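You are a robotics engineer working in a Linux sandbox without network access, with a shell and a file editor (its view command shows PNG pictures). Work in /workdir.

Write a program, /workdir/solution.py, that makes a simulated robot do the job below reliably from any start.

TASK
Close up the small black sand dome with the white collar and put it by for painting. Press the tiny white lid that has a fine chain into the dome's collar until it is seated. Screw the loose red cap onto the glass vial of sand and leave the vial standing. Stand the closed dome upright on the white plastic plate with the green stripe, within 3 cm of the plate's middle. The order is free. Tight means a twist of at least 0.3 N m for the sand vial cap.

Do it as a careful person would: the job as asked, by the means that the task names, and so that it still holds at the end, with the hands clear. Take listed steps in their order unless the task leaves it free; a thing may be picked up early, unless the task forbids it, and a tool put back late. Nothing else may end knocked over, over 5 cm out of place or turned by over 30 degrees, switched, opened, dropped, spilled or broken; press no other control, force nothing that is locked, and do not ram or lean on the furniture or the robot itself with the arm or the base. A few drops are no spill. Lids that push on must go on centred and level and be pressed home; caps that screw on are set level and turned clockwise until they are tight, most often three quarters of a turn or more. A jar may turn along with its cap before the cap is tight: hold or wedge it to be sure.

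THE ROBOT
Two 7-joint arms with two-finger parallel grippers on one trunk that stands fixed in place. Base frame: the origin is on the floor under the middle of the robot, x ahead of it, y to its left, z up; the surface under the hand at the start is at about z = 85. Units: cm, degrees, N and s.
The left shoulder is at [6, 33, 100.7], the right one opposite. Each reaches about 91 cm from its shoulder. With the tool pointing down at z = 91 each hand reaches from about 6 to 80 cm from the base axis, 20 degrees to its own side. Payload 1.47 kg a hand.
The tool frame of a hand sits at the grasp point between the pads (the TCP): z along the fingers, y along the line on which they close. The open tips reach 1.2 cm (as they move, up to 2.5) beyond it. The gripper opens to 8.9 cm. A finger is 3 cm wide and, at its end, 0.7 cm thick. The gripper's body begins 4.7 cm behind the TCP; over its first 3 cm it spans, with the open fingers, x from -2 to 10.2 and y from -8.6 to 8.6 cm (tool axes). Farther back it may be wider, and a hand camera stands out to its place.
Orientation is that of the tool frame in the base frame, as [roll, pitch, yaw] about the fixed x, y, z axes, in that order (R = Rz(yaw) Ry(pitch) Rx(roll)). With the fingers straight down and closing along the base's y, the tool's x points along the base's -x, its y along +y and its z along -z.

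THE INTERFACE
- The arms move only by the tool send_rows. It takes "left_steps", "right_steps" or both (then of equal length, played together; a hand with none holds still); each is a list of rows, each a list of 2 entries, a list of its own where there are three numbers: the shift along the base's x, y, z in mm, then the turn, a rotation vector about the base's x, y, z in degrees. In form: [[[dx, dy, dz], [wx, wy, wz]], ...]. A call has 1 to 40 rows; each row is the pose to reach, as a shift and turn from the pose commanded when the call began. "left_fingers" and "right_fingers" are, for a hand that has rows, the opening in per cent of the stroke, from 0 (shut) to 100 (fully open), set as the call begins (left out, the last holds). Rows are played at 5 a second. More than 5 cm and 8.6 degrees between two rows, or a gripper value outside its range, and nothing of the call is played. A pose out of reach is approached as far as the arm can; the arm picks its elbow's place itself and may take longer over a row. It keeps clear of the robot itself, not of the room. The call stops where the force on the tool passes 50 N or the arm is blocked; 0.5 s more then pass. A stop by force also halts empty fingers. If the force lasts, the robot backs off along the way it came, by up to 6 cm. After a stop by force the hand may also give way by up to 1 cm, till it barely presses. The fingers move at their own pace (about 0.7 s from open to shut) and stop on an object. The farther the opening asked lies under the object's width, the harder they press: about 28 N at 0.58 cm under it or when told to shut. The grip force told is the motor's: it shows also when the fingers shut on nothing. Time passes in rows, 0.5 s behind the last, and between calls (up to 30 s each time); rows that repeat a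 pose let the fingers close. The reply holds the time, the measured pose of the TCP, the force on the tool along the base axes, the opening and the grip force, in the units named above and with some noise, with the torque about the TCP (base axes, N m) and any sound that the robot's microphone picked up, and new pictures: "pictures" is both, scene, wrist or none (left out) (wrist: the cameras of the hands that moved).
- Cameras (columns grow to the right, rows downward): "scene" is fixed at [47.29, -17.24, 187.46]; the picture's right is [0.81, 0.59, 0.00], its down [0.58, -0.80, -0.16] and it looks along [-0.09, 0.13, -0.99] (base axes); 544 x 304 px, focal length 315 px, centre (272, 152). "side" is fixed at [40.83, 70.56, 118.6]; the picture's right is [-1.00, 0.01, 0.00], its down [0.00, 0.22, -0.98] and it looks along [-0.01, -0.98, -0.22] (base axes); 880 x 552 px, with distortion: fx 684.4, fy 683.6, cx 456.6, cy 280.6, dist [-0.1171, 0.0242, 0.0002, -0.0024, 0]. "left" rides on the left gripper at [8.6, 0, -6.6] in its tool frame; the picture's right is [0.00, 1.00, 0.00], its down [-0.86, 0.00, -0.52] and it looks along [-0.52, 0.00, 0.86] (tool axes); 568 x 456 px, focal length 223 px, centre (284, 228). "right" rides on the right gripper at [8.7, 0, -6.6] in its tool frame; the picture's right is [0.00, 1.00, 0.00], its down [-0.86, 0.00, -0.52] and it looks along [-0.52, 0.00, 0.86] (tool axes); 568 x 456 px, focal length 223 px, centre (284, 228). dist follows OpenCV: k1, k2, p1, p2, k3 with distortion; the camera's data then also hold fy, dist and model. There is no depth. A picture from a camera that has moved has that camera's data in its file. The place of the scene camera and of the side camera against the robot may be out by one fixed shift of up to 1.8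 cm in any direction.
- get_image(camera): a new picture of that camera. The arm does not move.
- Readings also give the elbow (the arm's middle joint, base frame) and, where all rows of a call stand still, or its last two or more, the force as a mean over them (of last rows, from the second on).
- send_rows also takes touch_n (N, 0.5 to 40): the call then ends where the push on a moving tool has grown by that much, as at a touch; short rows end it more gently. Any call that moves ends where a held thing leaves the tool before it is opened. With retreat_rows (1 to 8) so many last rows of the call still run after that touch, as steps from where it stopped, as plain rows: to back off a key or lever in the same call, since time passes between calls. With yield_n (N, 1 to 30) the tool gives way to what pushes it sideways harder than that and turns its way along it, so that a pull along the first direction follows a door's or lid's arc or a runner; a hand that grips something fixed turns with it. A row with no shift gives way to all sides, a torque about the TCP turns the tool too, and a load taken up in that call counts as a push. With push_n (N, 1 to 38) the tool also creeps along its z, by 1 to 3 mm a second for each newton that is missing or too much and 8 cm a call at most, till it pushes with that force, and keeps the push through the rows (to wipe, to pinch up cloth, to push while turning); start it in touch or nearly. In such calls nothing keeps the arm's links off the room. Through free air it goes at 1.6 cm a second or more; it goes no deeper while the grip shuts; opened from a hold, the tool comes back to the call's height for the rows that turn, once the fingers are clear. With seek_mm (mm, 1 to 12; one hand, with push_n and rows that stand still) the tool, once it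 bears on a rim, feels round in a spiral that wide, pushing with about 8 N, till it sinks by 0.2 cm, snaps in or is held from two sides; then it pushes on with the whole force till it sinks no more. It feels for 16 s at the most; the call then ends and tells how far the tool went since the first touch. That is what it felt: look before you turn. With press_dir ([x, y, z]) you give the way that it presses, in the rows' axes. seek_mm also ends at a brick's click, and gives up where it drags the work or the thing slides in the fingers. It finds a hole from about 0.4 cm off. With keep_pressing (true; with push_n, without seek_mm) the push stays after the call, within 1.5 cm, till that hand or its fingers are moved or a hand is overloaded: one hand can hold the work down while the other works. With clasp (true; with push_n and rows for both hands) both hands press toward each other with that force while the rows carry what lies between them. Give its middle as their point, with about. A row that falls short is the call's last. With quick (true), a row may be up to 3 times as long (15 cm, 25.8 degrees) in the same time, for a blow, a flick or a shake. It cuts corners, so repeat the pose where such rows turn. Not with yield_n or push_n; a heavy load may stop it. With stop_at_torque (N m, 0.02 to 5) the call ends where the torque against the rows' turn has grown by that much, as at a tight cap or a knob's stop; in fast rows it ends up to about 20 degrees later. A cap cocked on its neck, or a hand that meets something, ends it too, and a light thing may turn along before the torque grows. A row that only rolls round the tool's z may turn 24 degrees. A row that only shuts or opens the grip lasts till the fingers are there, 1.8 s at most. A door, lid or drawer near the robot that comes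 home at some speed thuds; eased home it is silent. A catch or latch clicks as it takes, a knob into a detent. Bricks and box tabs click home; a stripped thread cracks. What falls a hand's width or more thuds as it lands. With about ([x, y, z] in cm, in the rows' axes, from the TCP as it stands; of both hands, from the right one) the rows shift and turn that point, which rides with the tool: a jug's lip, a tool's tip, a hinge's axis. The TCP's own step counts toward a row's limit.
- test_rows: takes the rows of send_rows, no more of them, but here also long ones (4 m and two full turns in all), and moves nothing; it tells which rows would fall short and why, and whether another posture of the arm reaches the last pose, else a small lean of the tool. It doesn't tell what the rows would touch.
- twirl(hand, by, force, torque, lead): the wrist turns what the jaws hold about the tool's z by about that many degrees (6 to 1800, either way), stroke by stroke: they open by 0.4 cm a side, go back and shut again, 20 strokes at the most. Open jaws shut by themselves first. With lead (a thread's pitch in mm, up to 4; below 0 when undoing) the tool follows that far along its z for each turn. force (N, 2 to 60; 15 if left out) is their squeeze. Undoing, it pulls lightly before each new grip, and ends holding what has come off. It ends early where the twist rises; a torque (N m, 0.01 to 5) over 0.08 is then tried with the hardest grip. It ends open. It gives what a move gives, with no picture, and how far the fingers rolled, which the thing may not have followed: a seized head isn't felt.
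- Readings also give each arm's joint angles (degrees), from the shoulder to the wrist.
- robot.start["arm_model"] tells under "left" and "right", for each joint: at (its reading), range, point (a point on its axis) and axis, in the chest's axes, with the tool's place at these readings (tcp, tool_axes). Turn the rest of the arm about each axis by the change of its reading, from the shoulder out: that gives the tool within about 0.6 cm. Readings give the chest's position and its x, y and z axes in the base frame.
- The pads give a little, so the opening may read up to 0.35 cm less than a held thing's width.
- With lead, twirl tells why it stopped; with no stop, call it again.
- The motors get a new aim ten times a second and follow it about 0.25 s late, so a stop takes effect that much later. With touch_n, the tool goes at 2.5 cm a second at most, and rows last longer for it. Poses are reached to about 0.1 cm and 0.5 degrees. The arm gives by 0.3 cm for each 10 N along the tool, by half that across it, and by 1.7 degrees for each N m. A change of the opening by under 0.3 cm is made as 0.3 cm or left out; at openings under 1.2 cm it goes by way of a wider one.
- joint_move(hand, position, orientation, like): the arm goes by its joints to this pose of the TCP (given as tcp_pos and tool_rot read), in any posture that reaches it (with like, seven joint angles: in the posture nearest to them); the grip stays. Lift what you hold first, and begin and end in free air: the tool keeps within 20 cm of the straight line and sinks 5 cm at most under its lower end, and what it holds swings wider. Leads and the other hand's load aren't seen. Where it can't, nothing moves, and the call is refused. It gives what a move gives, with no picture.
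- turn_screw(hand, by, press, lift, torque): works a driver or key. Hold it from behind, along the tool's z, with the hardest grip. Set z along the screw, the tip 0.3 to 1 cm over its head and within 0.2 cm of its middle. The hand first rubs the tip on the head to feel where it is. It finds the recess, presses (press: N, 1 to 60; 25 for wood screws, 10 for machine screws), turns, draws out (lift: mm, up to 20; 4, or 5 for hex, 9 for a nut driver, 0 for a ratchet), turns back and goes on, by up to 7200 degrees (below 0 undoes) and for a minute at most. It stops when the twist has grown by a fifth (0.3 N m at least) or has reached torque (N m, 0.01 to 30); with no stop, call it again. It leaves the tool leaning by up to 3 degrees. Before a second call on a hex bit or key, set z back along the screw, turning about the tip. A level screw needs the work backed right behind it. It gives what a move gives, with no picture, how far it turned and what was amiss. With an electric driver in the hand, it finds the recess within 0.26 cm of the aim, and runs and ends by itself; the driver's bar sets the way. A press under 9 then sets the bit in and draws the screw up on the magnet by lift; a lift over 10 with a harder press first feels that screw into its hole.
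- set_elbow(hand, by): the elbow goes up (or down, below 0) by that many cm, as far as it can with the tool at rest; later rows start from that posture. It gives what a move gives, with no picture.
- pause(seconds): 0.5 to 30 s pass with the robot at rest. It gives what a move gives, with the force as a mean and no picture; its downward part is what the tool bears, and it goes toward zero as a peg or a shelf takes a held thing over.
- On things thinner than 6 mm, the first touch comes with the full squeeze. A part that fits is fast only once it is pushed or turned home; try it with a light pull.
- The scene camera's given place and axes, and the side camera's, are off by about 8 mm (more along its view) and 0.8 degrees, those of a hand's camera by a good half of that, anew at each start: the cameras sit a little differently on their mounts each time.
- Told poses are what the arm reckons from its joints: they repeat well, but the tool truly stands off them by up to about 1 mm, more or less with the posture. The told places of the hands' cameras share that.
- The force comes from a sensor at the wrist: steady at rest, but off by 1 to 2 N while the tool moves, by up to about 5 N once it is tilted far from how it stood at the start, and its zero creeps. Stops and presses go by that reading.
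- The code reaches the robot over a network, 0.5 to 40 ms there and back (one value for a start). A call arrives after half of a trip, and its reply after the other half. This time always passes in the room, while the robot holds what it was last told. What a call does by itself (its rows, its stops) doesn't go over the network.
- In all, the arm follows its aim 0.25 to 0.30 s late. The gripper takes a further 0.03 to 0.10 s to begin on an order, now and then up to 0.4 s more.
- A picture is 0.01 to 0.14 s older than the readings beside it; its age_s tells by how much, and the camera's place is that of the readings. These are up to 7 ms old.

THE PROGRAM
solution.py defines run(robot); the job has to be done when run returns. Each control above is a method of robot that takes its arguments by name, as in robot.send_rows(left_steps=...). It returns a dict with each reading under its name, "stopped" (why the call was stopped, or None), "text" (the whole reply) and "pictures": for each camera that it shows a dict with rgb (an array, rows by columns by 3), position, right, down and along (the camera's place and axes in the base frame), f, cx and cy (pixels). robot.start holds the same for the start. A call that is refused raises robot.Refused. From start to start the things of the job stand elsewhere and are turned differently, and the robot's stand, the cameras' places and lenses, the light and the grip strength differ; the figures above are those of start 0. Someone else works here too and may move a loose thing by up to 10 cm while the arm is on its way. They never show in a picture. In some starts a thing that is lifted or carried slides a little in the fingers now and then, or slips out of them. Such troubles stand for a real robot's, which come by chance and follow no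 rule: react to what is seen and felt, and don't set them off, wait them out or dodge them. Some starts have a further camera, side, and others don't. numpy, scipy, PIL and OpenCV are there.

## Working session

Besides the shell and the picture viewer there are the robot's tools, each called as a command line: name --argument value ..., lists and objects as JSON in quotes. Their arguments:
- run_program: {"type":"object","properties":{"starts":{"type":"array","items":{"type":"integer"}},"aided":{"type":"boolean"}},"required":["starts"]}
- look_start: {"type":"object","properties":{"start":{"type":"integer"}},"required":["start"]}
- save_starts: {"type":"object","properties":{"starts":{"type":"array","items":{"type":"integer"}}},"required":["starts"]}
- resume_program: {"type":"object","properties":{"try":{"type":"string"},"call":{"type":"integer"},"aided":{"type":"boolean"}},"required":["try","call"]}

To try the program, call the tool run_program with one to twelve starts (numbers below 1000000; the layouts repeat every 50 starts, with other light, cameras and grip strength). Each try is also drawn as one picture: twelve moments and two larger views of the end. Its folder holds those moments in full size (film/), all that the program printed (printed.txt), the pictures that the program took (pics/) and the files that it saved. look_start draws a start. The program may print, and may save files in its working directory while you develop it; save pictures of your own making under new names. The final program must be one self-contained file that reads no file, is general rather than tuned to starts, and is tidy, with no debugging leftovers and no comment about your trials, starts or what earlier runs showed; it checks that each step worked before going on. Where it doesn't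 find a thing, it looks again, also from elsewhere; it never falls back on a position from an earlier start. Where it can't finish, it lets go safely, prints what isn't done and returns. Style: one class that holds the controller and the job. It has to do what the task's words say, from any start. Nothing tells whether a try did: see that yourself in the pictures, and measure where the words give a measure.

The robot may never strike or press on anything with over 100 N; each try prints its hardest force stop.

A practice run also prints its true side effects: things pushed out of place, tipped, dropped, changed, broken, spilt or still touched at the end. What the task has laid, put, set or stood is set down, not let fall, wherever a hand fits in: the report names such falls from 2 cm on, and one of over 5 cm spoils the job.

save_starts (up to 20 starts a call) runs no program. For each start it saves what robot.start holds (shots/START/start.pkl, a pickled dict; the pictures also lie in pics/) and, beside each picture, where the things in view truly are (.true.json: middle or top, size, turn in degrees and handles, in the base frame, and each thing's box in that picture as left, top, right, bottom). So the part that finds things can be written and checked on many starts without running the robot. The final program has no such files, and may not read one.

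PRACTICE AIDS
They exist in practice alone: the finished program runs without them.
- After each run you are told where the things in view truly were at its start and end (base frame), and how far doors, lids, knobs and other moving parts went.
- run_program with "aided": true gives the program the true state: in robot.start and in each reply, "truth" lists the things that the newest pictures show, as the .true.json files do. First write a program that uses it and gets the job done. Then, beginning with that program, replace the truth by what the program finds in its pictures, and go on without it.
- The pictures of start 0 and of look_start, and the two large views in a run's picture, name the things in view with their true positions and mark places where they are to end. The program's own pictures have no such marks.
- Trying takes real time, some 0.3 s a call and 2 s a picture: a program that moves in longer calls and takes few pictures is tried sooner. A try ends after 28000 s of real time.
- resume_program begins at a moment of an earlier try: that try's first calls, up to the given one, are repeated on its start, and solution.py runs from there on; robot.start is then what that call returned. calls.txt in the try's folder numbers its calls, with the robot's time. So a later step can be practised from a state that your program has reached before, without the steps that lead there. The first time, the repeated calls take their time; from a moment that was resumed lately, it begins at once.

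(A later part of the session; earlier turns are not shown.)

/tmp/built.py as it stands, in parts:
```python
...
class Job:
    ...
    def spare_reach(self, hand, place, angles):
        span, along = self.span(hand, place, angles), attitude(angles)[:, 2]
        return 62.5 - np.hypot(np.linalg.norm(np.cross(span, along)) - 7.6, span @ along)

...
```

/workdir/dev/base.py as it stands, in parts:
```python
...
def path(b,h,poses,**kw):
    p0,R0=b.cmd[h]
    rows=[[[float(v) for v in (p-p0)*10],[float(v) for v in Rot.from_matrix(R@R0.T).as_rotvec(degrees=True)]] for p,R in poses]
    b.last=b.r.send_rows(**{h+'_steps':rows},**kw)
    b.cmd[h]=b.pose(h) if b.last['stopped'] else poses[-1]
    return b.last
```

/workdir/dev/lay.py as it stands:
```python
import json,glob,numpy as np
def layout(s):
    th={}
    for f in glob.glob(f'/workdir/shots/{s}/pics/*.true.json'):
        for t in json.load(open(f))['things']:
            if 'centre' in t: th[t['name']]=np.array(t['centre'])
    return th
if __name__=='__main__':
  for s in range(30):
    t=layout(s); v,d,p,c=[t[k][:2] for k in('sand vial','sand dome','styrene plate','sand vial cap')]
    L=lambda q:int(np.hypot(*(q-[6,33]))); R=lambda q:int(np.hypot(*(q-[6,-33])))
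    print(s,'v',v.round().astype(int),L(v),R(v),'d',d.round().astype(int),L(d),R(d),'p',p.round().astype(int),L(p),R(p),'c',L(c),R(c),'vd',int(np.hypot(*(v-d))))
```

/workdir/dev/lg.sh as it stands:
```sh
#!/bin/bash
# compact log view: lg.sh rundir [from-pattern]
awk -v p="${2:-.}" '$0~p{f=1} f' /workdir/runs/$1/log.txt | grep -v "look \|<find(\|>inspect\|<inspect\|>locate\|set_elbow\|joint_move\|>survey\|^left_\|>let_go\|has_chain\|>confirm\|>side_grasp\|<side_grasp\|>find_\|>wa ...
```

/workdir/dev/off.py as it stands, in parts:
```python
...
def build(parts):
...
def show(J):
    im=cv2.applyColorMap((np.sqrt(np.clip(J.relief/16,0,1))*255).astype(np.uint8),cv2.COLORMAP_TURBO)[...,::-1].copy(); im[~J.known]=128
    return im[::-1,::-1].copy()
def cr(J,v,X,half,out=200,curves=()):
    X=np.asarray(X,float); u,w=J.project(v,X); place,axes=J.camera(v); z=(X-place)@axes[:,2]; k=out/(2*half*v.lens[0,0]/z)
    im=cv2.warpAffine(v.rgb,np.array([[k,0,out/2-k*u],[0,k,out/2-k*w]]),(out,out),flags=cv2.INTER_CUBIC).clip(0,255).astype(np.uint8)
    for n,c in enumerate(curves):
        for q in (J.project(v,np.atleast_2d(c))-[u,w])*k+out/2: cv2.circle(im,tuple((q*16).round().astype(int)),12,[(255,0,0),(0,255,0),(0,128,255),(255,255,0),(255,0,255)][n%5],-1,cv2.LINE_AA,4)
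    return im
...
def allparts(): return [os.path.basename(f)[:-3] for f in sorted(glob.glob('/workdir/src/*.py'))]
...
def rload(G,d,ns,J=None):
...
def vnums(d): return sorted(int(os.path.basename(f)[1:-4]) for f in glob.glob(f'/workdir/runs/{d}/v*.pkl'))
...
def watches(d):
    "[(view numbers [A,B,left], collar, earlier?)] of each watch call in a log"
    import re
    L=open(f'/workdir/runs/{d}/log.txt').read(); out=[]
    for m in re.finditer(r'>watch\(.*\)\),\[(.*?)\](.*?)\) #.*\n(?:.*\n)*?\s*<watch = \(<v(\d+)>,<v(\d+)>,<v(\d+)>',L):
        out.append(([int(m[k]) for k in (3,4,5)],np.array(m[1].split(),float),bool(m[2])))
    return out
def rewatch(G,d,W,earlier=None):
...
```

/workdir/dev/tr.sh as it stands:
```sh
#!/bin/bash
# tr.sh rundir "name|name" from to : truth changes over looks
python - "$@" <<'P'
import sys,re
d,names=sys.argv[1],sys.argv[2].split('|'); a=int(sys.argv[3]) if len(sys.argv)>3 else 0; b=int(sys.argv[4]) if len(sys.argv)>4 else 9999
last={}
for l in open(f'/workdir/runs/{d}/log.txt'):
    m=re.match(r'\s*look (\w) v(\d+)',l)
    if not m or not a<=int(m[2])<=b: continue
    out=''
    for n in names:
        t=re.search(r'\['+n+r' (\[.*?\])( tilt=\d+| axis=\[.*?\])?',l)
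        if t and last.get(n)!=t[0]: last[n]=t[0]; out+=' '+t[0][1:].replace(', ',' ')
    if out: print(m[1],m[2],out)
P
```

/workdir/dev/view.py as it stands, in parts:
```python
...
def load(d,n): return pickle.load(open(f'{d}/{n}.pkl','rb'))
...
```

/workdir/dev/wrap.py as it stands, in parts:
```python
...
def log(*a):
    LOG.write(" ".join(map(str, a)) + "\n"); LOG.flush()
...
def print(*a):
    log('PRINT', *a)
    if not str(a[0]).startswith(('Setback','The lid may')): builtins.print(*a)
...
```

```bash
cd /workdir; dev/lg.sh 046_start5 cap_vial 200 | grep -v "<choose(left,4.50" | head -70; dev/tr.sh 046_start5 "dome|vial|cap" 170 330
```

```text
>cap_vial() #181 t=472
 <locate = [51.15 -13.29 84.88]
 <shows([51.15 -13.29 91.98],red) = False
 >make_way() #188 t=485
 <locate = [44.2 -27.6 85.41]
 <locate = [54.55 -1.09 89.32]
 >free_spots(right,30) #203 t=518
 <free_spots = <30>
 <locate = [51.15 -13.29 84.88]
 >free_spots(right,30) #209 t=538
 <free_spots = <30>
 >pick(right,vial,[51.15 -13.29 84.88]) #209 t=538
 <choose(right,3.92,grasps) = ([51.15 -13.29 91.35],[-155. -0. 0.],0.01)
 climb ([51.06 -13.36 84.81],0.31)
 mv r #212 [51.07, -13.39, 91.81] [-155. -0. 0.] F [-0.3, -0.1, -0.1] Tz 0.02 g 3.96 0.0 
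 mv r #213 [51.1, -13.42, 91.39] [-155. -0. 0.] F [0.0, -0.4, 0.2] Tz 0.02 g 3.96 0.0 
 holds vial True 2.74 16.6
 >lay(right,(([38. -9. 85.01],0.56),([47. -36. 85.01],3.62),([56. -33. 85.01],3.84),([56. -36. 85.01],5.20)..)) #215 t=560
 <choose(right,3.92,<135>) = ([37.92 -9.04 91.53],[-150. -0. 0.],0.59)
 STOP 216 stopped in row 12 (right hand): the held thing left the tool; the commanded pose is now the measured one
 mv r #216 [37.97, -9.42, 93.83] [-150. -0. 0.] F [-0.2, 0.0, 0.0] Tz 0.02 g 2.18 0.1 stop [-8 -16 42 134 12 58 -3] [37.9 -9. 93. -150. -0. 0. ] clock: 562.8
 !lay Setback('stopped in row 12 (right hand): the held thing left the tool; the commanded pose is now the measured one') #216
 !make_way Setback('stopped in row 12 (right hand): the held thing left the tool; the commanded pose is now the measured one') #216
 !cap_vial Setback('stopped in row 12 (right hand): the held thing left the tool; the commanded pose is now the measured one') #216
PRINT Setback: stopped in row 12 (right hand): the held thing left the tool; the commanded pose is now the measured one
>recover() #216 t=563
 holds vial False 2.18 0.1
 >carried(right,<v>) #216 t=563
 <carried = [38.09 -9.41 87.31 -176.87 0.22]
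>cap_vial() #218 t=567
 <locate = [38.18 -9.57 84.95]
 <shows([38.18 -9.57 92.05],red) = False
 >take(right,cap) #226 t=583
 >orient_cap([55.93 -23.09 85.6]) #234 t=604
 <orient_cap = [55.93 -23.09 85.6]
 <locate = [55.93 -23.09 85.6]
 >pick(right,cap,[55.93 -23.09 85.6]) #234 t=604
 <choose(right,4.06,grasps) = ([55.93 -23.09 87.65],[-170. -0. 0.],0.01)
 mv r #236 [55.9, -23.07, 88.04] [-170. -0. 0.] F [0.0, 0.0, 0.0] Tz 0.01 g 4.03 0.1 
 mv r #237 [55.89, -23.04, 87.71] [-170. -0. 0.] F [-0.3, -0.1, 0.2] Tz 0.01 g 4.03 0.1 
 holds cap True 2.89 18.8
 >hold_vial([38.18 -9.57 84.95],[37.96 -8.04 88.96],[98.07 -75. 0. ]) #240 t=620
 climb ([38.26 -9.79 85.24],0.16)
 mv l #243 [37.95, -8.05, 88.96] [98. -75. 0.] F [2.1, 3.4, 2.7] Tz -0.33 g 4.51 0.1 
 mv l #245 [38.11, -8.29, 89.75] [98. -75. 0.] F [1.1, 3.0, 15.2] Tz -0.35 g 0.0 22.2 
 holds vial False 0.0 22.2
 !hold_vial Setback('the fingers missed the vial') #245
 !cap_vial Setback('the fingers missed the vial') #245
PRINT Setback: the fingers missed the vial
>recover() #245 t=633
 holds cap True 2.89 18.4
 >free_spots(right) #249 t=644
 <free_spots = (([41. -18. 85.01],-3.13),([44. -18. 85.01],-3.01),([38. -18. 85.01],-2.56),([47. -18. 85.01],-2.17)..)
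 >lay(right,(([41. -18. 85.01],-3.13),([44. -18. 85.01],-3.01),([38. -18. 85.01],-2.56),([47. -18. 85.01],-2.17)..)) #249 t=644
 <choose(right,4.06,<162>) = ([40.99 -17.97 88.63],[-260. 0.1 0. ],-3.11)
 mv r #251 [41.02, -17.95, 87.72] [-260. -0. -0.] F [0.2, 0.1, 0.5] Tz 0.0 g 2.89 18.7 stop 
 >carried(right,<v>) #251 t=651
 <carried = [41.03 -17.98 85.6 144.6 0.14]
>cap_vial() #253 t=655
 <locate = [38.26 -6.85 84.93]
 <shows([38.26 -6.85 92.03],red) = False
 >take(right,cap) #263 t=678
 >orient_cap([41.02 -18.12 85.56]) #271 t=698
 <orient_cap = [41.02 -18.12 85.56]
 <locate = [41.02 -18.12 85.56]
 >pick(right,cap,[41.02 -18.12 85.56]) #271 t=698
 <choose(right,4.06,grasps) = ([41.02 -18.12 87.62],[-158. -0. 0.],0.01)
 mv r #273 [41.03, -18.12, 88.0] [-158. -0. 0.] F [-0.1, -0.3, 0.0] Tz 0.0 g 4.03 0.0 
 mv r #274 [41.03, -18.1, 87.6] [-158. -0. 0.] F [0.0, -0.1, -0.2] Tz 0.01 g 4.03 0.1 
 holds cap True 2.89 16.3
l 175  dome [54.6 -1.0 87.2] tilt=0 vial [51.2 -13.2 88.3] tilt=0 cap [56.0 -23.0 85.5] tilt=0
l 222  vial [37.9 -8.3 86.4] tilt=90
l 242  cap [40.3 -24.5 93.8] tilt=0
l 259  vial [38.0 -5.2 86.4] tilt=90 cap [41.1 -18.0 85.5] tilt=0
l 280  cap [41.1 -21.7 93.9] tilt=0
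l 295  cap [38.1 -17.9 85.5] tilt=0
```

View /workdir/runs/046_start5/film.png

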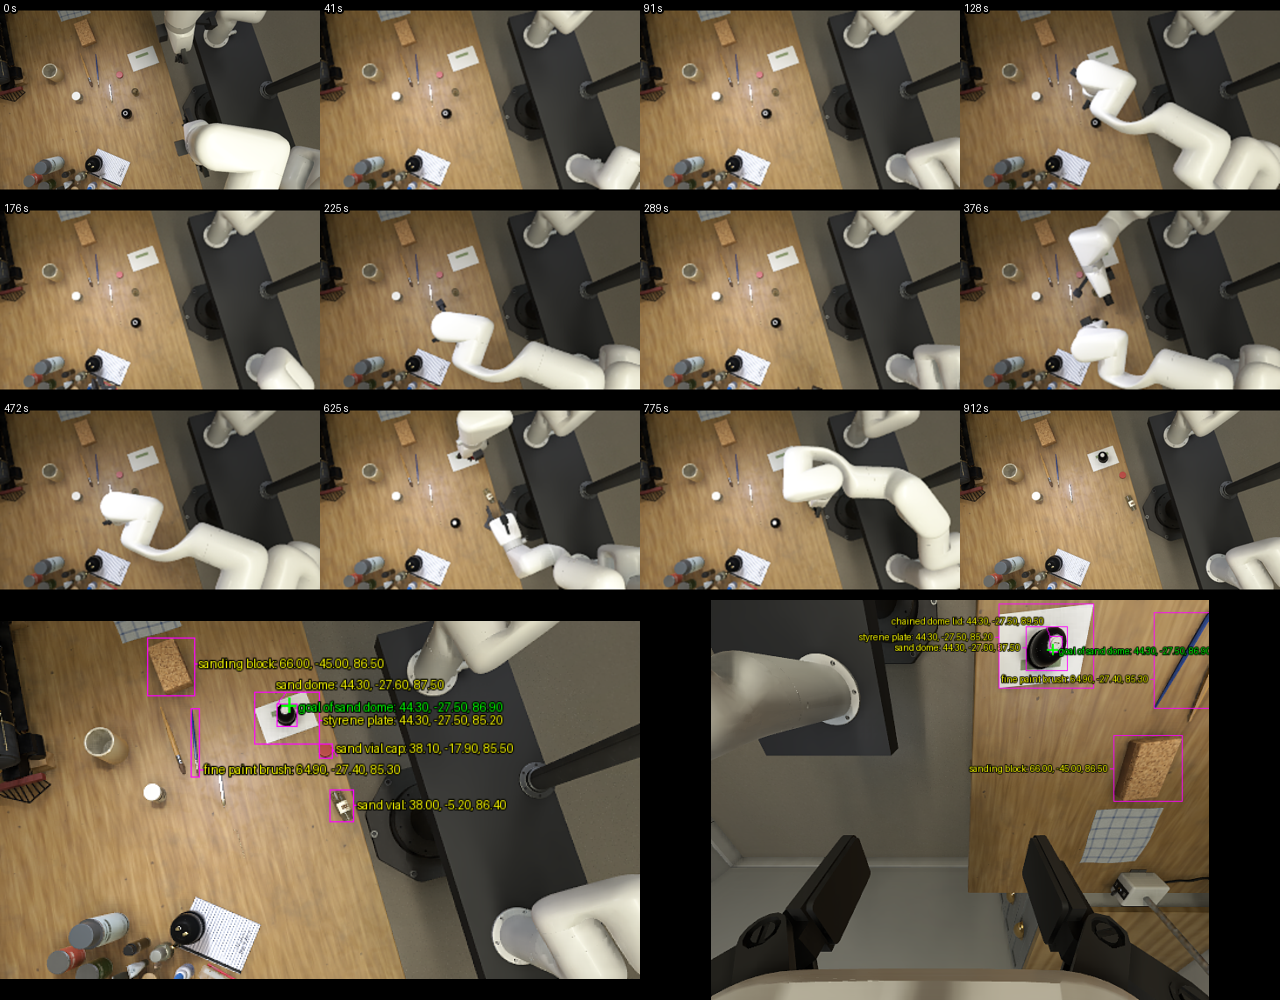

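```bash
cd /workdir; for d in 046_start5 046_start13 042_start13; do grep "<side_grasp\|>pick(right\|>make_way" runs/$d/log.txt | head -70 | sed 's/.*\],\([0-9.inf]*\)) (.*/\1/; s/  */ /g' | tr '\n' ' ' | cut -c1-700; echo; done; dev/tr.sh 046_start13 "dome|vial|cap" 0 560;  dev/tr.sh 046_start5 "dome" 0 200
cd dev; cat > t.py <<'E'
from off import *
from PIL import Image
G=build(allparts()); ims=[]
for d in ('046_start5','046_start13'):
    J,V=rload(G,d,vnums(d)[:1]); J.known=J.relief>-1; im=show(J); print(J.places)
    ims.append(cv2.resize(im[90:,100:460],None,fx=1.5,fy=1.5,interpolation=0))
Image.fromarray(np.hstack(ims)).save('/tmp/a.png')
E
python t.py
```

```text
367.17  >make_way() #188 t=485 156.08 156.08 156.08 156.08 156.08 156.08 156.08 156.08 156.08 156.08 156.08 156.08 156.08 156.08 156.08 156.08 156.08 156.08 156.08 156.08 156.08 156.08 214.01 156.08 156.08 156.08 156.08 156.08 290.47 156.08 156.08 29.13 126.65 85.32 16.47 30.74 77.03 143.50 94.38 456.23 1.74 370.78 4.56 4.70 675.33 94.42 822.91 523.28 58.20 196.94 5.71 397.66 453.45 3.44 37.80 109.07 49.29 563.83 22.51 501.42 353.04  >pick(right,vial,[ 51.15 -13.29 84.88 0. 0. ]) #209 t=538 1.40  >pick(right,cap,[ 55.93 -23.09 85.6 0. 0. ]) #234 t=604 2.76  >pick(right,cap,[ 41.02 -18.12 85.56 0. 0. ]) #271 t=698  >pick(right,dome,[54.56 -1.08 89.32 0. 0. ]) #352 t=853 

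177.85  >make_way() #353 t=780 95.31 95.31 95.31 208.10 95.31 95.31 427.10 385.75 256.56 398.12 115.90 538.28 348.25 139.11 95.31 353.18 95.31 241.76 95.31 95.31 95.31 140.09 95.31 95.31 95.31 95.31 95.31 95.31 95.31 95.31 95.31 2.42 631.65 180.66 611.51 450.03 524.41 3.09 355.36 518.10 472.63 241.27 539.14 335.42 2.47 132.93 476.61 2.38 190.77 3.67 2.69 77.96 2.17 143.20 408.95 2.33 2.40 2.85 476.95 145.85 155.70  >pick(right,vial,[ 38.87 -17.69 84.94 0. 0. ]) #375 t=837 2.38  >pick(right,cap,[ 51.09 -17.98 85.63 0. 0. ]) #400 t=908 2.38  >pick(right,cap,[ 41.12 -14.85 85.63 0. 0. ]) #435 t=1004  >pick(right,dome,[43.18 -2.82 89.38 0. 0. ]) #526 t=1204 

45.17  >make_way() #122 t=331 1.46 7.96 86.46 1.46 1.46 1.46 1.46 2.66 2.66 2.96 111.91 2.66 2.66 1.46 1.46 2.66 2.62 2.66 1.46 1.46 2.66 2.66 2.66 1.46 1.46 1.46 1.46 2.62 128.37 1.65 151.43  >pick(right,dome,[43.94 -2.45 89.36 0. 0. ]) #137 t=364 1.46  >pick(right,cap,[ 51.1 -17.97 85.64 0. 0. ]) #162 t=438 

l 4  dome [43.7 -2.2 87.2] tilt=0 vial [38.8 -17.7 88.3] tilt=0
l 12  cap [51.0 -18.0 85.5] tilt=0
l 93  dome [43.1 -2.9 87.2] tilt=0
r 303  dome [43.0 -2.9 87.3] tilt=2
r 305  dome [43.0 -2.9 87.2] tilt=0
l 339  dome [43.1 -2.8 87.2] tilt=0
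l 388  vial [52.9 -27.0 88.3] tilt=0
l 408  cap [47.7 -40.8 93.8] tilt=0
l 422  cap [41.0 -14.9 85.5] tilt=0
l 443  cap [47.8 -40.8 93.9] tilt=0
r 458  cap [52.9 -27.0 91.7] tilt=0
r 490  vial [52.8 -27.0 88.3] tilt=0 cap [52.8 -27.0 91.4] tilt=0
r 538  dome [40.7 -28.8 87.5] tilt=1
l 3  dome [57.2 -5.8 87.2] tilt=0
l 27  dome [54.4 -1.1 87.2] tilt=0
r 134  dome [54.4 -1.0 87.2] tilt=0
r 136  dome [54.4 -0.9 87.3] tilt=2
r 138  dome [54.4 -0.9 87.2] tilt=0
l 175  dome [54.6 -1.0 87.2] tilt=0
{'dome': array([ 44.24, -27.62,  89.65,   0.  ,   0.  ]), 'vial': array([38.06, -6.51, 84.88,  0.  ,  0.  ]), 'cap': array([ 38.03, -17.95,  85.59,  19.9 ,   0.4 ]), 'plate': array([ 44.2 , -27.6 ,  85.41]), 'lid': array([  54.4 ,   -0.57,   90.47, -156.99,    0.34])}
{'dome': array([ 40.83, -28.82,  89.7 ,   0.  ,   0.  ]), 'vial': array([ 52.91, -26.98,  84.82,   0.  ,   0.  ]), 'cap': array([ 52.84, -27.1 ,  91.76, 163.6 ,   0.1 ]), 'plate': array([ 40.8 , -28.8 ,  85.45]), 'lid': array([ 43.11,  -2.52,  90.41, 137.44,   0.17])}
```

View /tmp/a.png

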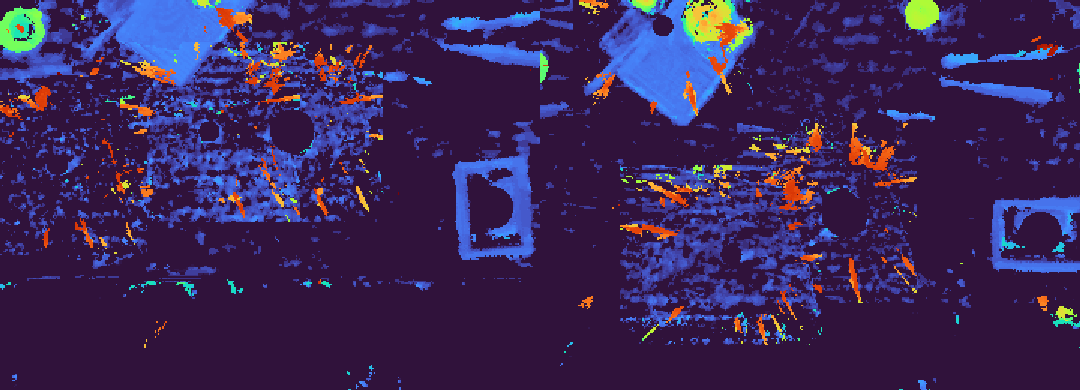

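```bash
cd /workdir; grep -n -B14 -A22 -m1 "PRINT Setback: the left hand fell short" runs/046_start5/log.txt | cut -c1-230 | grep -v "^[0-9]*.left_\|!"; grep -h -A1 ">confirm(\w*,vial" runs/04[26]*/log.txt runs/039*/log.txt -A2 | grep climb | sed 's/.*,//' | tr '\n' ' '
```

```text
612-       set_elbow [  70   49  -55   56 -141  -90   77] [  70   49  -55   56 -141  -90   77] [18.52, 11.91, 117.5] 1.1999999999999318
613-      look l v295 [40.2 -4.6 99.  50.   0.   0. ] [dome [54.6, -1.0, 87.2] tilt=0] [vial [38.0, -5.2, 86.4] tilt=90] [plate [44.3, -27.5, 85.2] tilt=0] [lid [54.6, -1.0, 89.2] tilt=0] [cap [38.1, -17.9, 85.5] tilt=0]
614-       set_elbow [  86   52  -74   73 -131  -88  149] [  71   38  -36   70 -159  -78  167] [15.88, 14.0, 121.31] 1.3999999999999773
615-      look l v298 [ 36.3  -4.6  97.  130.    0.    0. ] [dome [54.6, -1.0, 87.2] tilt=0] [vial [38.0, -5.2, 86.4] tilt=90] [plate [44.3, -27.5, 85.2] tilt=0] [cap [38.1, -17.9, 85.5] tilt=0] [lid [54.6, -1.0, 89.2] tilt=0]
616-      mv l #299 [36.04, -6.14, 96.96] [160.  -1.   0.] F [0.8, 0.9, -0.4] Tz 0.01 g 8.88 0.2  [  87   60  -85   71 -120  -94  175] [ 35.7  -8.4  97.  210.    0.    0. ] clock: 765.9
626:PRINT Setback: the left hand fell short
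627->recover() #299 t=766
628-  >let_go(right) #299 t=766
629-  >let_go(left) #299 t=766
630-    mv l #301 [36.0, -5.96, 97.46] [160.  -0.   0.] F [0.4, 0.7, -0.6] Tz 0.0 g 8.88 0.0  [  87   60  -85   71 -120  -95  175] [ 36.   -6.1 102.  159.5  -0.6   0.2] clock: 768.4
637-
640-PRINT Setback: the left hand fell short
641->recover() #301 t=768
642-  >let_go(right) #301 t=768
643-  >let_go(left) #301 t=768
644-    mv l #303 [35.99, -5.83, 97.99] [159.  -1.   0.] F [0.5, 0.9, -0.8] Tz 0.0 g 8.88 0.0  [  87   59  -85   71 -120  -95  175] [ 36.   -5.9 102.5 159.5  -0.5   0.2] clock: 770.9
0.31) 0.31) 0.35) 0.32) 0.28) 0.26) 0.31) 0.31) 0.33) 0.31) 0.31) 0.31) 0.33) 0.31) 0.16) 0.11) 0.29) 0.27) 0.29) 0.35) 0.35) 0.33) 0.32) 0.34) 0.33) 0.30) 0.30) 0.34) 0.29) 0.39) 0.39) 
```

```bash
cd /workdir; dev/lg.sh 046_start13 "close_dome.. #57" 140 | grep -v "climb\|carried\|<choose(right,0\|<choose(left,4.5" | awk '/close_dome.. #258/{exit} {print}' | cut -c1-120; dev/tr.sh 046_start13 "lid|toggle" 57 250 | awk '{n=$2} NR<8 || NR%5==0' | cut -c1-100;  grep -B8 -m1 "PRINT Setback: something is in the way of the vial" runs/046_start13/log.txt | cut -c1-200
```

```text
>close_dome() #57 t=182
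 <locate = [43.79 -2.15 89.34]
 <shows([43.79 -2.15 89.34],white) = False
 <locate = [38.87 -17.59 84.87]
 >take(left,lid) #72 t=211
 <locate = [45.61 1.07 85.66 -14.99 76. ]
 >pick(left,lid,[45.61 1.07 85.66 -14.99 76. ]) #80 t=223
 <choose(left,1.96,grasps) = ([45.65 1.07 87.82],[182. 30. 0.],350.96)
 mv l #83 [45.66, 1.08, 88.23] [182. 30. 0.] F [0.8, -0.8, 0.2] Tz -0.04 g 1.96 0.1 
 mv l #84 [45.67, 1.1, 87.95] [182. 30. 0.] F [0.7, -0.3, 0.7] Tz -0.01 g 1.96 0.0 stop 
 holds lid True 1.44 18.2
 >free_spots(left) #87 t=247
 <free_spots = (([38. 15. 85.05],-3.79),([41. 18. 85.05],-3.70),([47. 21. 85.05],-3.68),([35. 9. 85.05],-3.65)..)
 >lay(left,(([38. 15. 85.05],-3.79),([41. 18. 85.05],-3.70),([47. 21. 85.05],-3.68),([35. 9. 85.05],-3.65)..)) #87 t=247
 <choose(left,1.96,(([38. 17.29 88.72],[90. -62. 0.],2.59),([38. 15.05 91.04],[270. 30. 0.],-3.27),([41. 20.29 88.72],[9
 mv l #89 [38.0, 15.38, 87.95] [270. 30. -0.] F [-0.5, -0.4, 0.0] Tz 0.06 g 1.44 18.6 stop 
 <locate = [38.22 15.23 85.68 64.88 76. ]
 >pick(left,lid,[38.22 15.23 85.68 64.88 76. ]) #100 t=280
 <choose(left,1.96,grasps) = ([38.36 16.42 87.48],[83. -62. 0.],45.39)
 mv l #103 [38.39, 16.42, 87.87] [83. -62. 0.] F [-1.5, -1.4, -0.3] Tz 0.2 g 1.96 0.0 
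 mv l #104 [38.41, 16.44, 87.58] [83. -62. -0.] F [-1.6, -1.2, 0.0] Tz 0.23 g 1.96 0.1 stop 
 holds lid True 1.4 18.4
 >thread_lid([43.79 -2.15 89.34]) #107 t=302
 <find_bar = ([44.06 -2.3 91.15],[-0.12 0.85 -0.51],0.05)
 >tug([43.87 -0.44 94.11],[43.79 -2.15 89.34]) #118 t=343
 <tug = False
 <find_bar = ([43.74 -2.24 91.19],[-0.57 0.11 -0.82],0.03)
 >tug([43.92 -0.36 94.06],[43.79 -2.15 89.34]) #145 t=385
 <tug = False
 <find_bar = ([43.8 -2.11 91.06],[-0.3 0.77 -0.56],0.05)
 >tug([43.91 -0.4 94.15],[43.79 -2.15 89.34]) #172 t=428
 <tug = False
 <find_bar = ([43.82 -2.16 90.95],[-0.33 0.74 -0.59],0.03)
 >tug([43.88 -0.39 94.34],[43.79 -2.15 89.34]) #199 t=470
 <tug = False
 <find_bar = ([43.77 -2.07 90.99],[-0.33 0.68 -0.66],0.05)
 >tug([43.91 -0.47 94.49],[43.79 -2.15 89.34]) #226 t=513
 <tug = False
 !thread_lid Setback('the bar does not go through the collar') #246
 !close_dome Setback('the bar does not go through the collar') #246
PRINT Setback: the bar does not go through the collar
>recover() #246 t=531
 holds lid True 1.4 17.7
 >free_spots(left) #251 t=543
 <free_spots = (([38. 15. 85.05],-2.87),([41. 15. 85.05],-2.12),([68. 0. 85.05],-1.89),([53. 12. 85.05],-1.55)..)
 >lay(left,(([38. 15. 85.05],-2.87),([41. 15. 85.05],-2.12),([68. 0. 85.05],-1.89),([53. 12. 85.05],-1.55)..)) #251 t=54
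 <choose(left,1.96,(([38. 16.21 90.65],[90. -62. 0.],-1.85),([38. 16.94 89.89],[270. 30. 0.],3.11),([41. 16.21 90.65],[9
 mv l #256 [38.02, 13.64, 87.54] [90. -62. 0.] F [-1.6, -1.1, 0.7] Tz 0.25 g 1.4 18.0 stop 
l 59  lid [45.4 1.0 85.7] tilt=75 toggle [43.2 0.9 85.2] axis=[0.91 -0.41 -0.08]
l 93  lid [38.1 15.0 85.7] tilt=75 toggle [37.7 13.4 85.2] axis=[-0.13 0.26 0.96]
r 113  lid [43.7 -2.1 94.1] tilt=2 toggle [43.6 -1.9 91.2] axis=[0.76 -0.57 0.32]
r 115  toggle [43.6 -1.9 91.2] axis=[0.76 -0.57 0.3]
r 120  lid [43.5 -1.9 91.0] tilt=2 toggle [43.7 -0.9 88.3] axis=[0.71 -0.68 0.17]
r 122  lid [43.5 -1.9 91.6] tilt=2 toggle [43.6 -1.1 88.8] axis=[0.72 -0.68 0.16]
r 124  lid [43.4 -1.9 91.7] tilt=2 toggle [43.5 -1.2 88.9] axis=[0.72 -0.66 0.22]
r 130  lid [43.4 -1.9 92.2] tilt=2 toggle [43.4 -1.6 89.3] axis=[0.72 -0.55 0.41]
r 140  lid [43.5 -2.0 94.1] tilt=2 toggle [43.4 -1.8 91.2] axis=[0.76 -0.57 0.31]
r 151  lid [43.6 -1.8 91.7] tilt=2 toggle [43.6 -1.2 88.9] axis=[0.73 -0.63 0.27]
r 161  lid [43.5 -1.8 92.4] tilt=2 toggle [43.4 -1.6 89.5] axis=[0.76 -0.55 0.35]
l 170  toggle [43.4 -1.7 91.1] axis=[0.76 -0.58 0.3]
r 182  lid [43.5 -1.9 92.0] tilt=2 toggle [43.6 -1.5 89.2] axis=[0.73 -0.61 0.31]
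r 192  lid [43.5 -1.9 92.8] tilt=2 toggle [43.4 -1.7 89.8] axis=[0.76 -0.56 0.33]
r 205  lid [43.5 -1.9 91.9] tilt=2 toggle [43.6 -1.4 89.1] axis=[0.73 -0.63 0.27]
r 215  lid [43.5 -1.9 92.7] tilt=3 toggle [43.4 -1.7 89.7] axis=[0.76 -0.56 0.33]
l 224  toggle [43.4 -1.8 91.4] axis=[0.76 -0.57 0.31]
r 236  lid [43.5 -2.0 92.4] tilt=3 toggle [43.4 -1.8 89.5] axis=[0.76 -0.56 0.34]
r 246  lid [43.6 -2.0 93.1] tilt=3 toggle [43.5 -1.8 90.2] axis=[0.76 -0.57 0.29]
  <take = <v> (1.8s)
  >hold_vial([ 52.97 -26.84  84.95   0.     0.  ],[ 53.51 -25.39  88.97],[ 69.47 -75.     0.  ]) #406 t=926
    >confirm(left,vial,[ 52.97 -26.84  84.95   0.     0.  ]) #407 t=932
      look l v408 [ 55.6 -19.8  89.   69.5 -75.    0. ] [dome [43.1, -2.8, 87.2] tilt=0] [vial [52.9, -27.0, 88.3] tilt=0] [plate [40.7, -28.8, 85.2] tilt=0] [cap [47.7, -40.8, 93.8] tilt=0] [lid [43.
      climb ([ 53.11 -27.05  84.98   0.     0.  ],0.31)
    mv l #409 [54.7, -22.01, 88.99] [ 70. -75.   0.] F [-1.3, -2.2, 0.2] Tz 0.1 g 4.48 0.0 stop   
    !hold_vial Setback('something is in the way of the vial') #409
  !cap_vial Setback('something is in the way of the vial') #409
PRINT Setback: something is in the way of the vial
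```

```bash
cd /workdir; dev/lg.sh 046_start14 "stand_lid" 140 | grep -v "carried\|<choose" | awk '/cap_vial/{exit} {print}' | sed 's/\[[0-9.-]* -*0. -*0. *\] F/F/; s/Tz [0-9.-]*//' | cut -c1-100 | awk '/>feel_in/{f=1;n=0} f&&/mv l/{n++; if(n>12)next} {print}' | head -75; dev/tr.sh 046_start14 "dome|lid" 80 260; grep -n "set_elbow\|joint_move\|^ *>let_go(left\|>hold_vial" runs/046_start5/log.txt | awk -F: '$1>420' | head -14 | cut -c1-120
```

```text
 >stand_lid((<v78>,<v80>,<v81>),[30.97 1.23 89.28]) #81 t=226
 climb ([31.07 1.19 89.3],0.40)
 climb ([31.06 1.37 91.23 -124.36 5.98],0.39)
 mv l #83 [31.14, 3.2, 91.7] [280. 18. -13.] F [-0.5, -0.2, 0.4]  g 1.4 18.3 stop 
<close_dome = False
>close_dome() #85 t=235
 <locate = [31.04 1.13 89.34]
 <shows([31.04 1.13 89.34],white) = True
 <lid_on_dome = [30.83 1.43 90.04 121.8 0. ]
 >centre_lid([31.04 1.13 89.34],[30.83 1.43 90.04 121.8 0. ]) #95 t=253
 >pick(left,lid,[30.83 1.43 90.04 121.8 0. ]) #95 t=253
 mv l #97 [30.8, 1.45, 92.54] F [-0.3, -0.3, -0.1]  g 1.92 0.0 
 mv l #98 [30.78, 1.44, 92.15] F [-0.2, -0.2, 0.1]  g 1.92 0.1 
 holds lid True 1.44 17.0
 >feel_in(left,[30.98 1.14 92.16],0.10) #99 t=266
 mv l #100 [30.94, 1.13, 92.15] F [-1.1, 0.5, 4.3]  g 1.44 16.9 
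 mv l #101 [30.9, 1.25, 92.12] F [-1.2, 0.7, 4.0]  g 1.44 17.2 
 mv l #102 [31.02, 1.07, 92.15] F [-1.1, 0.8, 4.1]  g 1.44 16.6 
 mv l #103 [30.89, 1.15, 92.15] F [-0.8, 0.3, 4.1]  g 1.44 16.6 
 mv l #104 [30.91, 1.06, 92.13] F [-1.0, 0.5, 4.0]  g 1.44 17.5 
 mv l #105 [30.98, 1.24, 92.13] F [-0.9, 0.5, 4.1]  g 1.44 17.1 
 mv l #106 [31.09, 1.11, 92.14] F [-0.8, 0.0, 3.7]  g 1.44 16.8 
 mv l #107 [30.99, 1.34, 92.14] F [-1.1, 0.5, 3.8]  g 1.44 17.0 
 mv l #108 [30.97, 0.98, 92.14] F [-1.1, 0.6, 4.0]  g 1.44 16.8 
 mv l #109 [30.83, 1.26, 92.14] F [-0.9, 1.1, 4.0]  g 1.44 17.5 
 mv l #110 [30.83, 1.01, 92.43] F [-2.1, 1.1, 8.9]  g 1.44 16.9 
 mv l #111 [31.14, 1.24, 92.12] F [-1.2, 0.7, 3.8]  g 1.44 16.8 
 !feel_in Setback('the opening was not found') #136
PRINT The lid may have tipped into the collar already: the opening was not found
 >press_lid([31.04 1.13 89.34]) #138 t=381
<close_dome = False
>close_dome() #151 t=407
 <locate = [31.31 0.4 89.36]
 <shows([31.31 0.4 89.36],white) = True
 <lid_on_dome = [31.55 0.6 90.05 41.31 0. ]
 >pick(left,lid,[31.55 0.6 89.9 41.31 0. ]) #160 t=424
 holds lid True 1.44 15.7
 >thread_lid([31.31 0.4 89.36]) #164 t=436
 climb ([31.25 0.48 89.24],0.50)
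 climb ([31.16 0.48 89.15],0.48)
 climb ([31.32 0.11 88.96],0.27)
 >stand_lid((<v172>,<v174>,<v175>),[31.31 0.4 89.36]) #175 t=450
 climb ([31.3 0.4 89.37],0.44)
 climb ([31.32 0.41 91.56 -142.2 1.31],0.34)
<close_dome = False
>close_dome() #179 t=460
 <locate = [31.33 0.4 89.41]
 <shows([31.33 0.4 89.41],white) = True
 <lid_on_dome = [31.38 0.42 89.87 -93.99 0. ]
 >centre_lid([31.33 0.4 89.41],[31.38 0.42 89.87 -93.99 0. ]) #189 t=478
 >pick(left,lid,[31.38 0.42 89.87 -93.99 0. ]) #189 t=478
 STOP 193 stopped in row 4 (left hand): the held thing left the tool; the commanded pose is now the 
lef
 !pick Setback('stopped in row 4 (left hand): the held thing left the tool; the commanded pose is no
PRINT The lid may have tipped into the collar already: stopped in row 4 (left hand): the held thing 
 >press_lid([31.33 0.4 89.41]) #195 t=494
<close_dome = False
>close_dome() #208 t=522
 <locate = [31.43 0.15 89.43]
 <shows([31.43 0.15 89.43],white) = True
 <lid_on_dome = [31.48 0.16 89.89 82.35 0. ]
 >pick(left,lid,[31.48 0.16 89.74 82.35 0. ]) #217 t=539
 STOP 222 stopped in row 5 (left hand): the held thing left the tool; the commanded pose is now the 
 !pick Setback('stopped in row 5 (left hand): the held thing left the tool; the commanded pose is no
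 !close_dome Setback('stopped in row 5 (left hand): the held thing left the tool; the commanded pose
PRINT Setback: stopped in row 5 (left hand): the held thing left the tool; the commanded pose is now
>recover() #222 t=554
 HEARD snap
>close_dome() #224 t=558
 <locate = [31.5 0.15 89.32]
 <shows([31.5 0.15 89.32],white) = True
 <lid_on_dome = [31.49 0.15 89.71 157.88 0. ]
 >centre_lid([31.5 0.15 89.32],[31.49 0.15 89.71 157.88 0. ]) #234 t=575
 >pick(left,lid,[31.49 0.15 89.71 157.88 0. ]) #234 t=575
 holds lid False 1.08 8.2
r 80  dome [31.1 1.3 87.2] tilt=0 lid [31.1 1.4 91.0] tilt=7
l 89  dome [31.1 1.2 87.2] tilt=0 lid [30.9 1.5 89.8] tilt=0
l 153  dome [31.3 0.5 87.2] tilt=0 lid [31.6 0.6 89.8] tilt=0
r 168  lid [31.3 0.5 91.3] tilt=0
r 170  lid [31.3 0.4 91.3] tilt=0
r 174  lid [31.3 0.5 91.3] tilt=0
l 175  lid [31.4 0.5 91.3] tilt=0
l 183  lid [31.4 0.5 89.6] tilt=26
l 210  dome [31.4 0.2 87.2] tilt=0 lid [31.5 0.2 89.6] tilt=23
l 226  dome [31.5 0.2 87.2] tilt=0 lid [31.6 0.2 89.2] tilt=0
l 250  dome [31.6 0.1 87.2] tilt=0 lid [31.6 0.1 89.2] tilt=0
497:  >let_go(left) #218 t=567
501:       set_elbow [ -2  19  59 103 -17  68 -68] [  9  14  45 103 -11  67 -72] [16.18, 27.6, 128.1] 1.1000000000000227
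514:       joint_move [ 30 -45 -25 122 -18 100 -82] [ -13  -38   -1  123   -1   95 -104] [-7.71, 29.9, 126.91] 1.6000000
531:  >hold_vial([38.18 -9.57 84.95  0.    0.  ],[37.96 -8.04 88.96],[ 98.07 -75.     0.  ]) #240 t=620
543:  >let_go(left) #246 t=635
554:       joint_move [ 47 -52 -32 121 -25 105 -71] [ -13  -38   -1  123   -1   95 -104] [-7.7, -29.91, 127.0] 1.8999999
556:       set_elbow [ 13  14  41 104 -11  66 -72] [ 13  14  41 104 -11  66 -72] [15.81, 27.19, 128.19] 0.79999999999995
572:       set_elbow [-21 -29  42 136  21  67  39] [  9 -21  16 137   7  64  51] [-0.12, -32.5, 129.81] 1.20000000000004
586:  >hold_vial([38.26 -6.85 84.93  0.    0.  ],[37.96 -5.33 88.95],[101.03 -75.     0.  ]) #277 t=715
587:       set_elbow [ 117  -90  -94  162   34  -25 -124] [ 137  -52 -128  157  -62  -41  -29] [27.2, 47.1, 116.0] 2.400
598:  >let_go(left) #281 t=723
599:       set_elbow [  87   24 -127  102 -161  -92   49] [ 130   12 -152  101 -174  -89   68] [6.99, 30.41, 130.31] 1.5
610:       joint_move [ 34 -47 -27 122 -19 100 -79] [ -13  -39   -1  124   -1   95 -104] [-7.82, -29.88, 126.89] 1.69999
612:       set_elbow [  70   49  -55   56 -141  -90   77] [  70   49  -55   56 -141  -90   77] [18.52, 11.91, 117.5] 1.1
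```

```bash
cd /workdir/dev; cat > t.py <<'E'
from off import *
from PIL import Image
G=build(allparts()); ims=[]; d='046_start13'
for W in watches(d)[:3:2]:
    J,V,collar=rewatch(G,d,W)
    T=V[0].T['lid chain toggle']; print(T)
    for v in V: ims.append(cr(J,v,collar+[0,0,2.2],3.2,320))
Image.fromarray(np.vstack([np.hstack(ims[i:i+3]) for i in range(0,len(ims),3)])).save('/tmp/a.png')
E
python t.py
```

```text
{'name': 'lid chain toggle', 'centre': [43.6, -1.9, 91.2], 'moves': 'turns', 'axis': [0.76, -0.57, 0.3], 'pivot': [43.6, -2.0, 91.3], 'now': -29.7, 'shut_open': [0.0, 110.0]}
{'name': 'lid chain toggle', 'centre': [43.4, -1.7, 91.1], 'moves': 'turns', 'axis': [0.76, -0.58, 0.29], 'pivot': [43.4, -1.8, 91.2], 'now': -32.6, 'shut_open': [0.0, 110.0]}
```

View /tmp/a.png

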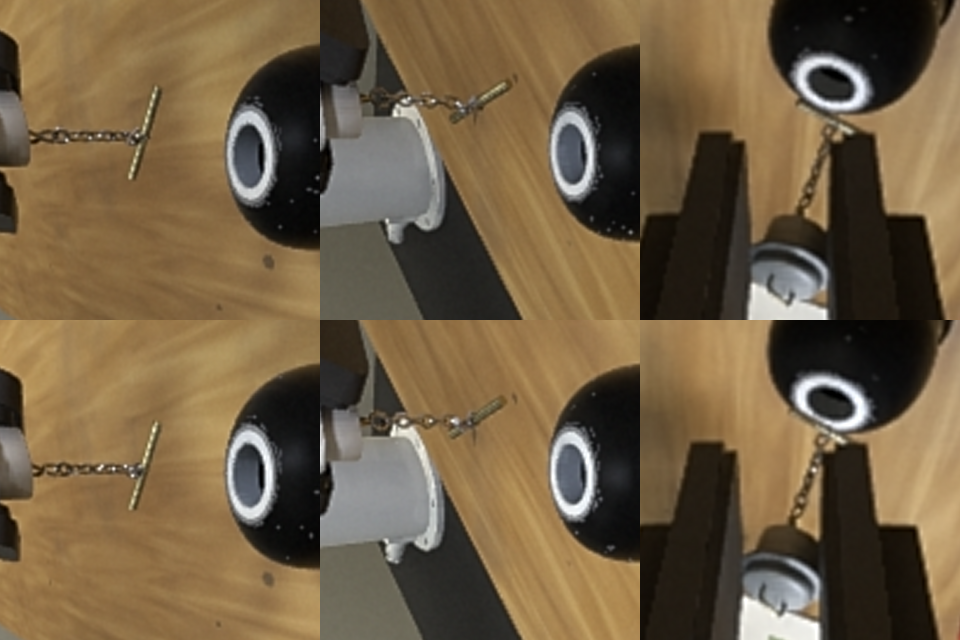

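```bash
cd /workdir/dev; cat kin.py | head -40; cat > t.py <<'E'
from off import *
import re
G=build(allparts())
S=pickle.load(open('/workdir/shots/0/start.pkl','rb')); print([j['range'] for j in S['arm_model']['left']['joints']] if 'joints' in S['arm_model']['left'] else S['arm_model']['left'])
for d in sorted(os.path.basename(f) for f in glob.glob('/workdir/runs/04[26]*')+glob.glob('/workdir/runs/039*')):
    L=open(f'/workdir/runs/{d}/log.txt').read()
    for m in re.finditer(r'>confirm\(left,vial,\[(.*?)\].*\n\s*look l v(\d+) \[(.*?)\]',L):
        J,V=rload(G,d,[int(m[2])]); p=np.array(m[3].split(),float)
        print(d,p[[0,1,3]],np.round(V[0].S['left_joint angles']).astype(int),V[0].S['left_elbow'],round(62.5-J.spare_reach('left',p[:3],p[3:]),1))
E
python t.py; cd ..; python - <<'E'
import sys; sys.path.insert(0,'dev')
from lay import layout
import numpy as np
print(layout(0).keys() if hasattr(layout(0),'keys') else layout(0))
E
```

```text
import numpy as np,pickle
from scipy.spatial.transform import Rotation as Rot
from scipy.optimize import least_squares
ST=pickle.load(open('/workdir/shots/3/start.pkl','rb'))
def fk(h,q,st=ST):
    m=st['arm_model'][h]; R=np.eye(3); t=np.array(st['chest position'],float); P=[];A=[]
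    for k in range(7):
        a=np.array(m['axis'][k]); a/=np.linalg.norm(a); p=np.array(m['point'][k])
        P.append(R@p+t); A.append(R@a)
        Q=Rot.from_rotvec(a*np.radians(q[k]-m['at'][k])).as_matrix()
        t=t+R@(p-Q@p); R=R@Q
    return R@m['tcp']+t,R@np.array(m['tool_axes']).T,np.array(P),np.array(A)
def ik(h,p,R,q0,w=.002):
    rng=np.array(ST['arm_model'][h]['range'])
    def res(q):
        a,B,P,_=fk(h,q); return np.r_[a-p,Rot.from_matrix(B@R.T).as_rotvec()*30,(q-q0)*w]
    r=least_squares(res,np.clip(q0,rng[:,0]+6,rng[:,1]-6),bounds=(rng[:,0]+5,rng[:,1]-5)); return r.x,np.linalg.norm(r.fun[:6])
{'at': [40.93, -14.04, 7.16, 103.9, 1.72, 90.06, -132.18], 'range': [[-175.0, 175.0], [-116.0, 118.0], [-175.0, 175.0], [-3.0, 181.0], [-175.0, 175.0], [-95.0, 178.0], [-175.0, 175.0]], 'point': [[6.0, 33.0, 0.0], [6.0, 33.0, 0.0], [0.63, 37.66, 28.42], [4.02, 33.85, 29.69], [26.81, 8.29, 37.46], [26.81, 8.29, 37.46], [31.91, 2.66, 27.76]], 'axis': [[0.0, 0.0, -1.0], [0.6551, 0.7555, 0.0], [0.1833, -0.159, -0.9701], [0.7414, 0.6704, 0.0303], [-0.6707, 0.7418, -0.0007], [0.7418, 0.6707, 0.0003], [0.0, -0.0004, 1.0]], 'slides': [False, False, False, False, False, False, False], 'tcp': [31.91, 2.67, 12.78], 'tool_axes': [[-1.0, 0.0011, 0.0], [0.0011, 1.0, 0.0004], [0.0, 0.0004, -1.0]]}
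039_start11 [46.4 -0.7 98.9] [  15   15    6  137  108   62 -152] [18.0, 29.31, 127.71] 31.8
039_start11 [46.2 -0.8 98.9] [  48   17  -29  138  112   70 -150] [16.41, 25.09, 127.5] 31.7
039_start11 [46.1 -0.8 98.9] [  27   14   -7  137  110   64 -152] [17.3, 27.91, 127.81] 31.6
039_start11 [46.1 -0.8 98.9] [  28   15   -8  137  110   65 -152] [17.4, 27.7, 127.7] 31.6
039_start11 [46.2 -1.2 98.5] [  17   15    4  137  109   62 -153] [18.0, 28.91, 127.61] 32.0
039_start11 [46.1 -1.2 98.6] [  23   15   -2  137  109   64 -152] [17.73, 28.2, 127.69] 31.8
039_start11 [46.1 -1.3 98.5] [  26   15   -5  137  110   64 -152] [17.49, 27.9, 127.71] 31.9
039_start11 [46.  -1.3 98.6] [  26   15   -5  137  110   64 -152] [17.61, 27.8, 127.6] 31.8
039_start11 [45.9 -1.3 98.6] [  22   14    0  137  110   63 -152] [17.5, 28.51, 127.79] 31.7
039_start11 [45.9 -1.5 98.4] [  22   15    0  137  110   63 -152] [17.7, 28.29, 127.7] 31.8
039_start11 [45.9 -1.5 98.4] [  26   14   -4  137  110   64 -152] [17.31, 27.91, 127.7] 31.8
039_start11 [45.9 -1.7 98.2] [  30   15   -8  137  111   65 -152] [17.49, 27.29, 127.61] 32.0
039_start17 [ 53.5  13.2 126.6] [  51   12  -44  145  126   64 -153] [15.11, 27.71, 128.5] 28.2
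039_start3 [38.4 11.8 90. ] [  -6    5    4  150   82   77 -154] [14.0, 33.39, 129.4] 25.4
039_start3 [38.4 11.8 90. ] [   9    5  -10  150   83   78 -155] [13.87, 32.71, 129.4] 25.4
042_start0 [ 37.  -11.7  62.9] [  29   26    3  119   84   74 -143] [21.21, 24.31, 124.7] 40.7
042_start11 [49.1 -0.8 77.9] [   9   28    6  117   81   74 -143] [23.9, 29.6, 124.31] 41.9
042_start13 [ 38.1 -10.1  96.1] [  21   12   19  139  124   53 -158] [15.81, 27.49, 128.29] 30.3
042_start14 [ 36.1 -11.9  73.4] [  44   20  -10  129   99   71 -147] [17.39, 23.3, 126.39] 36.1
042_start2 [48.   2.7 92.6] [  14   18   -2  132   95   70 -148] [19.4, 29.7, 127.1] 34.4
042_start5 [ 49.   -6.1 106.6] [  16   18   14  130  123   51 -156] [19.1, 27.92, 126.9] 34.7
046_start1 [ 47.3  -7.1 106.3] [  14   17   19  132  126   49 -158] [18.71, 28.2, 127.2] 33.9
046_start11 [49.1 -0.8 77.9] [  11   28    4  116   82   75 -142] [23.91, 29.21, 124.2] 41.9
046_start13 [ 55.6 -19.8  69.5] [  17   57   22   71   67   64 -121] [31.49, 23.32, 112.6] 58.2
046_start13 [ 55.6 -19.8  69.5] [  17   57   22   71   67   64 -121] [31.5, 23.29, 112.5] 58.2
046_start14 [ 36.1 -11.9  73.4] [  32   20    3  128   97   67 -147] [18.51, 24.91, 126.49] 36.1
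046_start22 [ 44.1 -14.2  82. ] [  19   28   17  117   98   57 -145] [22.58, 25.72, 124.3] 41.0
046_start5 [37.1 -2.1 98.1] [  17    3   12  151  118   61 -157] [12.2, 29.99, 129.7] 24.4
046_start5 [ 36.8   0.6 101. ] [ 137  -52 -128  157  -62  -41  -29] [27.2, 47.1, 116.0] 22.1
dict_keys(['sand dome', 'sand vial', 'styrene plate', 'sand vial cap', 'brass wire offcut', 'fine paint brush', 'pin vice', 'soft dusting brush', 'sanding block', 'engine black jar lid', 'ruled memo pad'])
```

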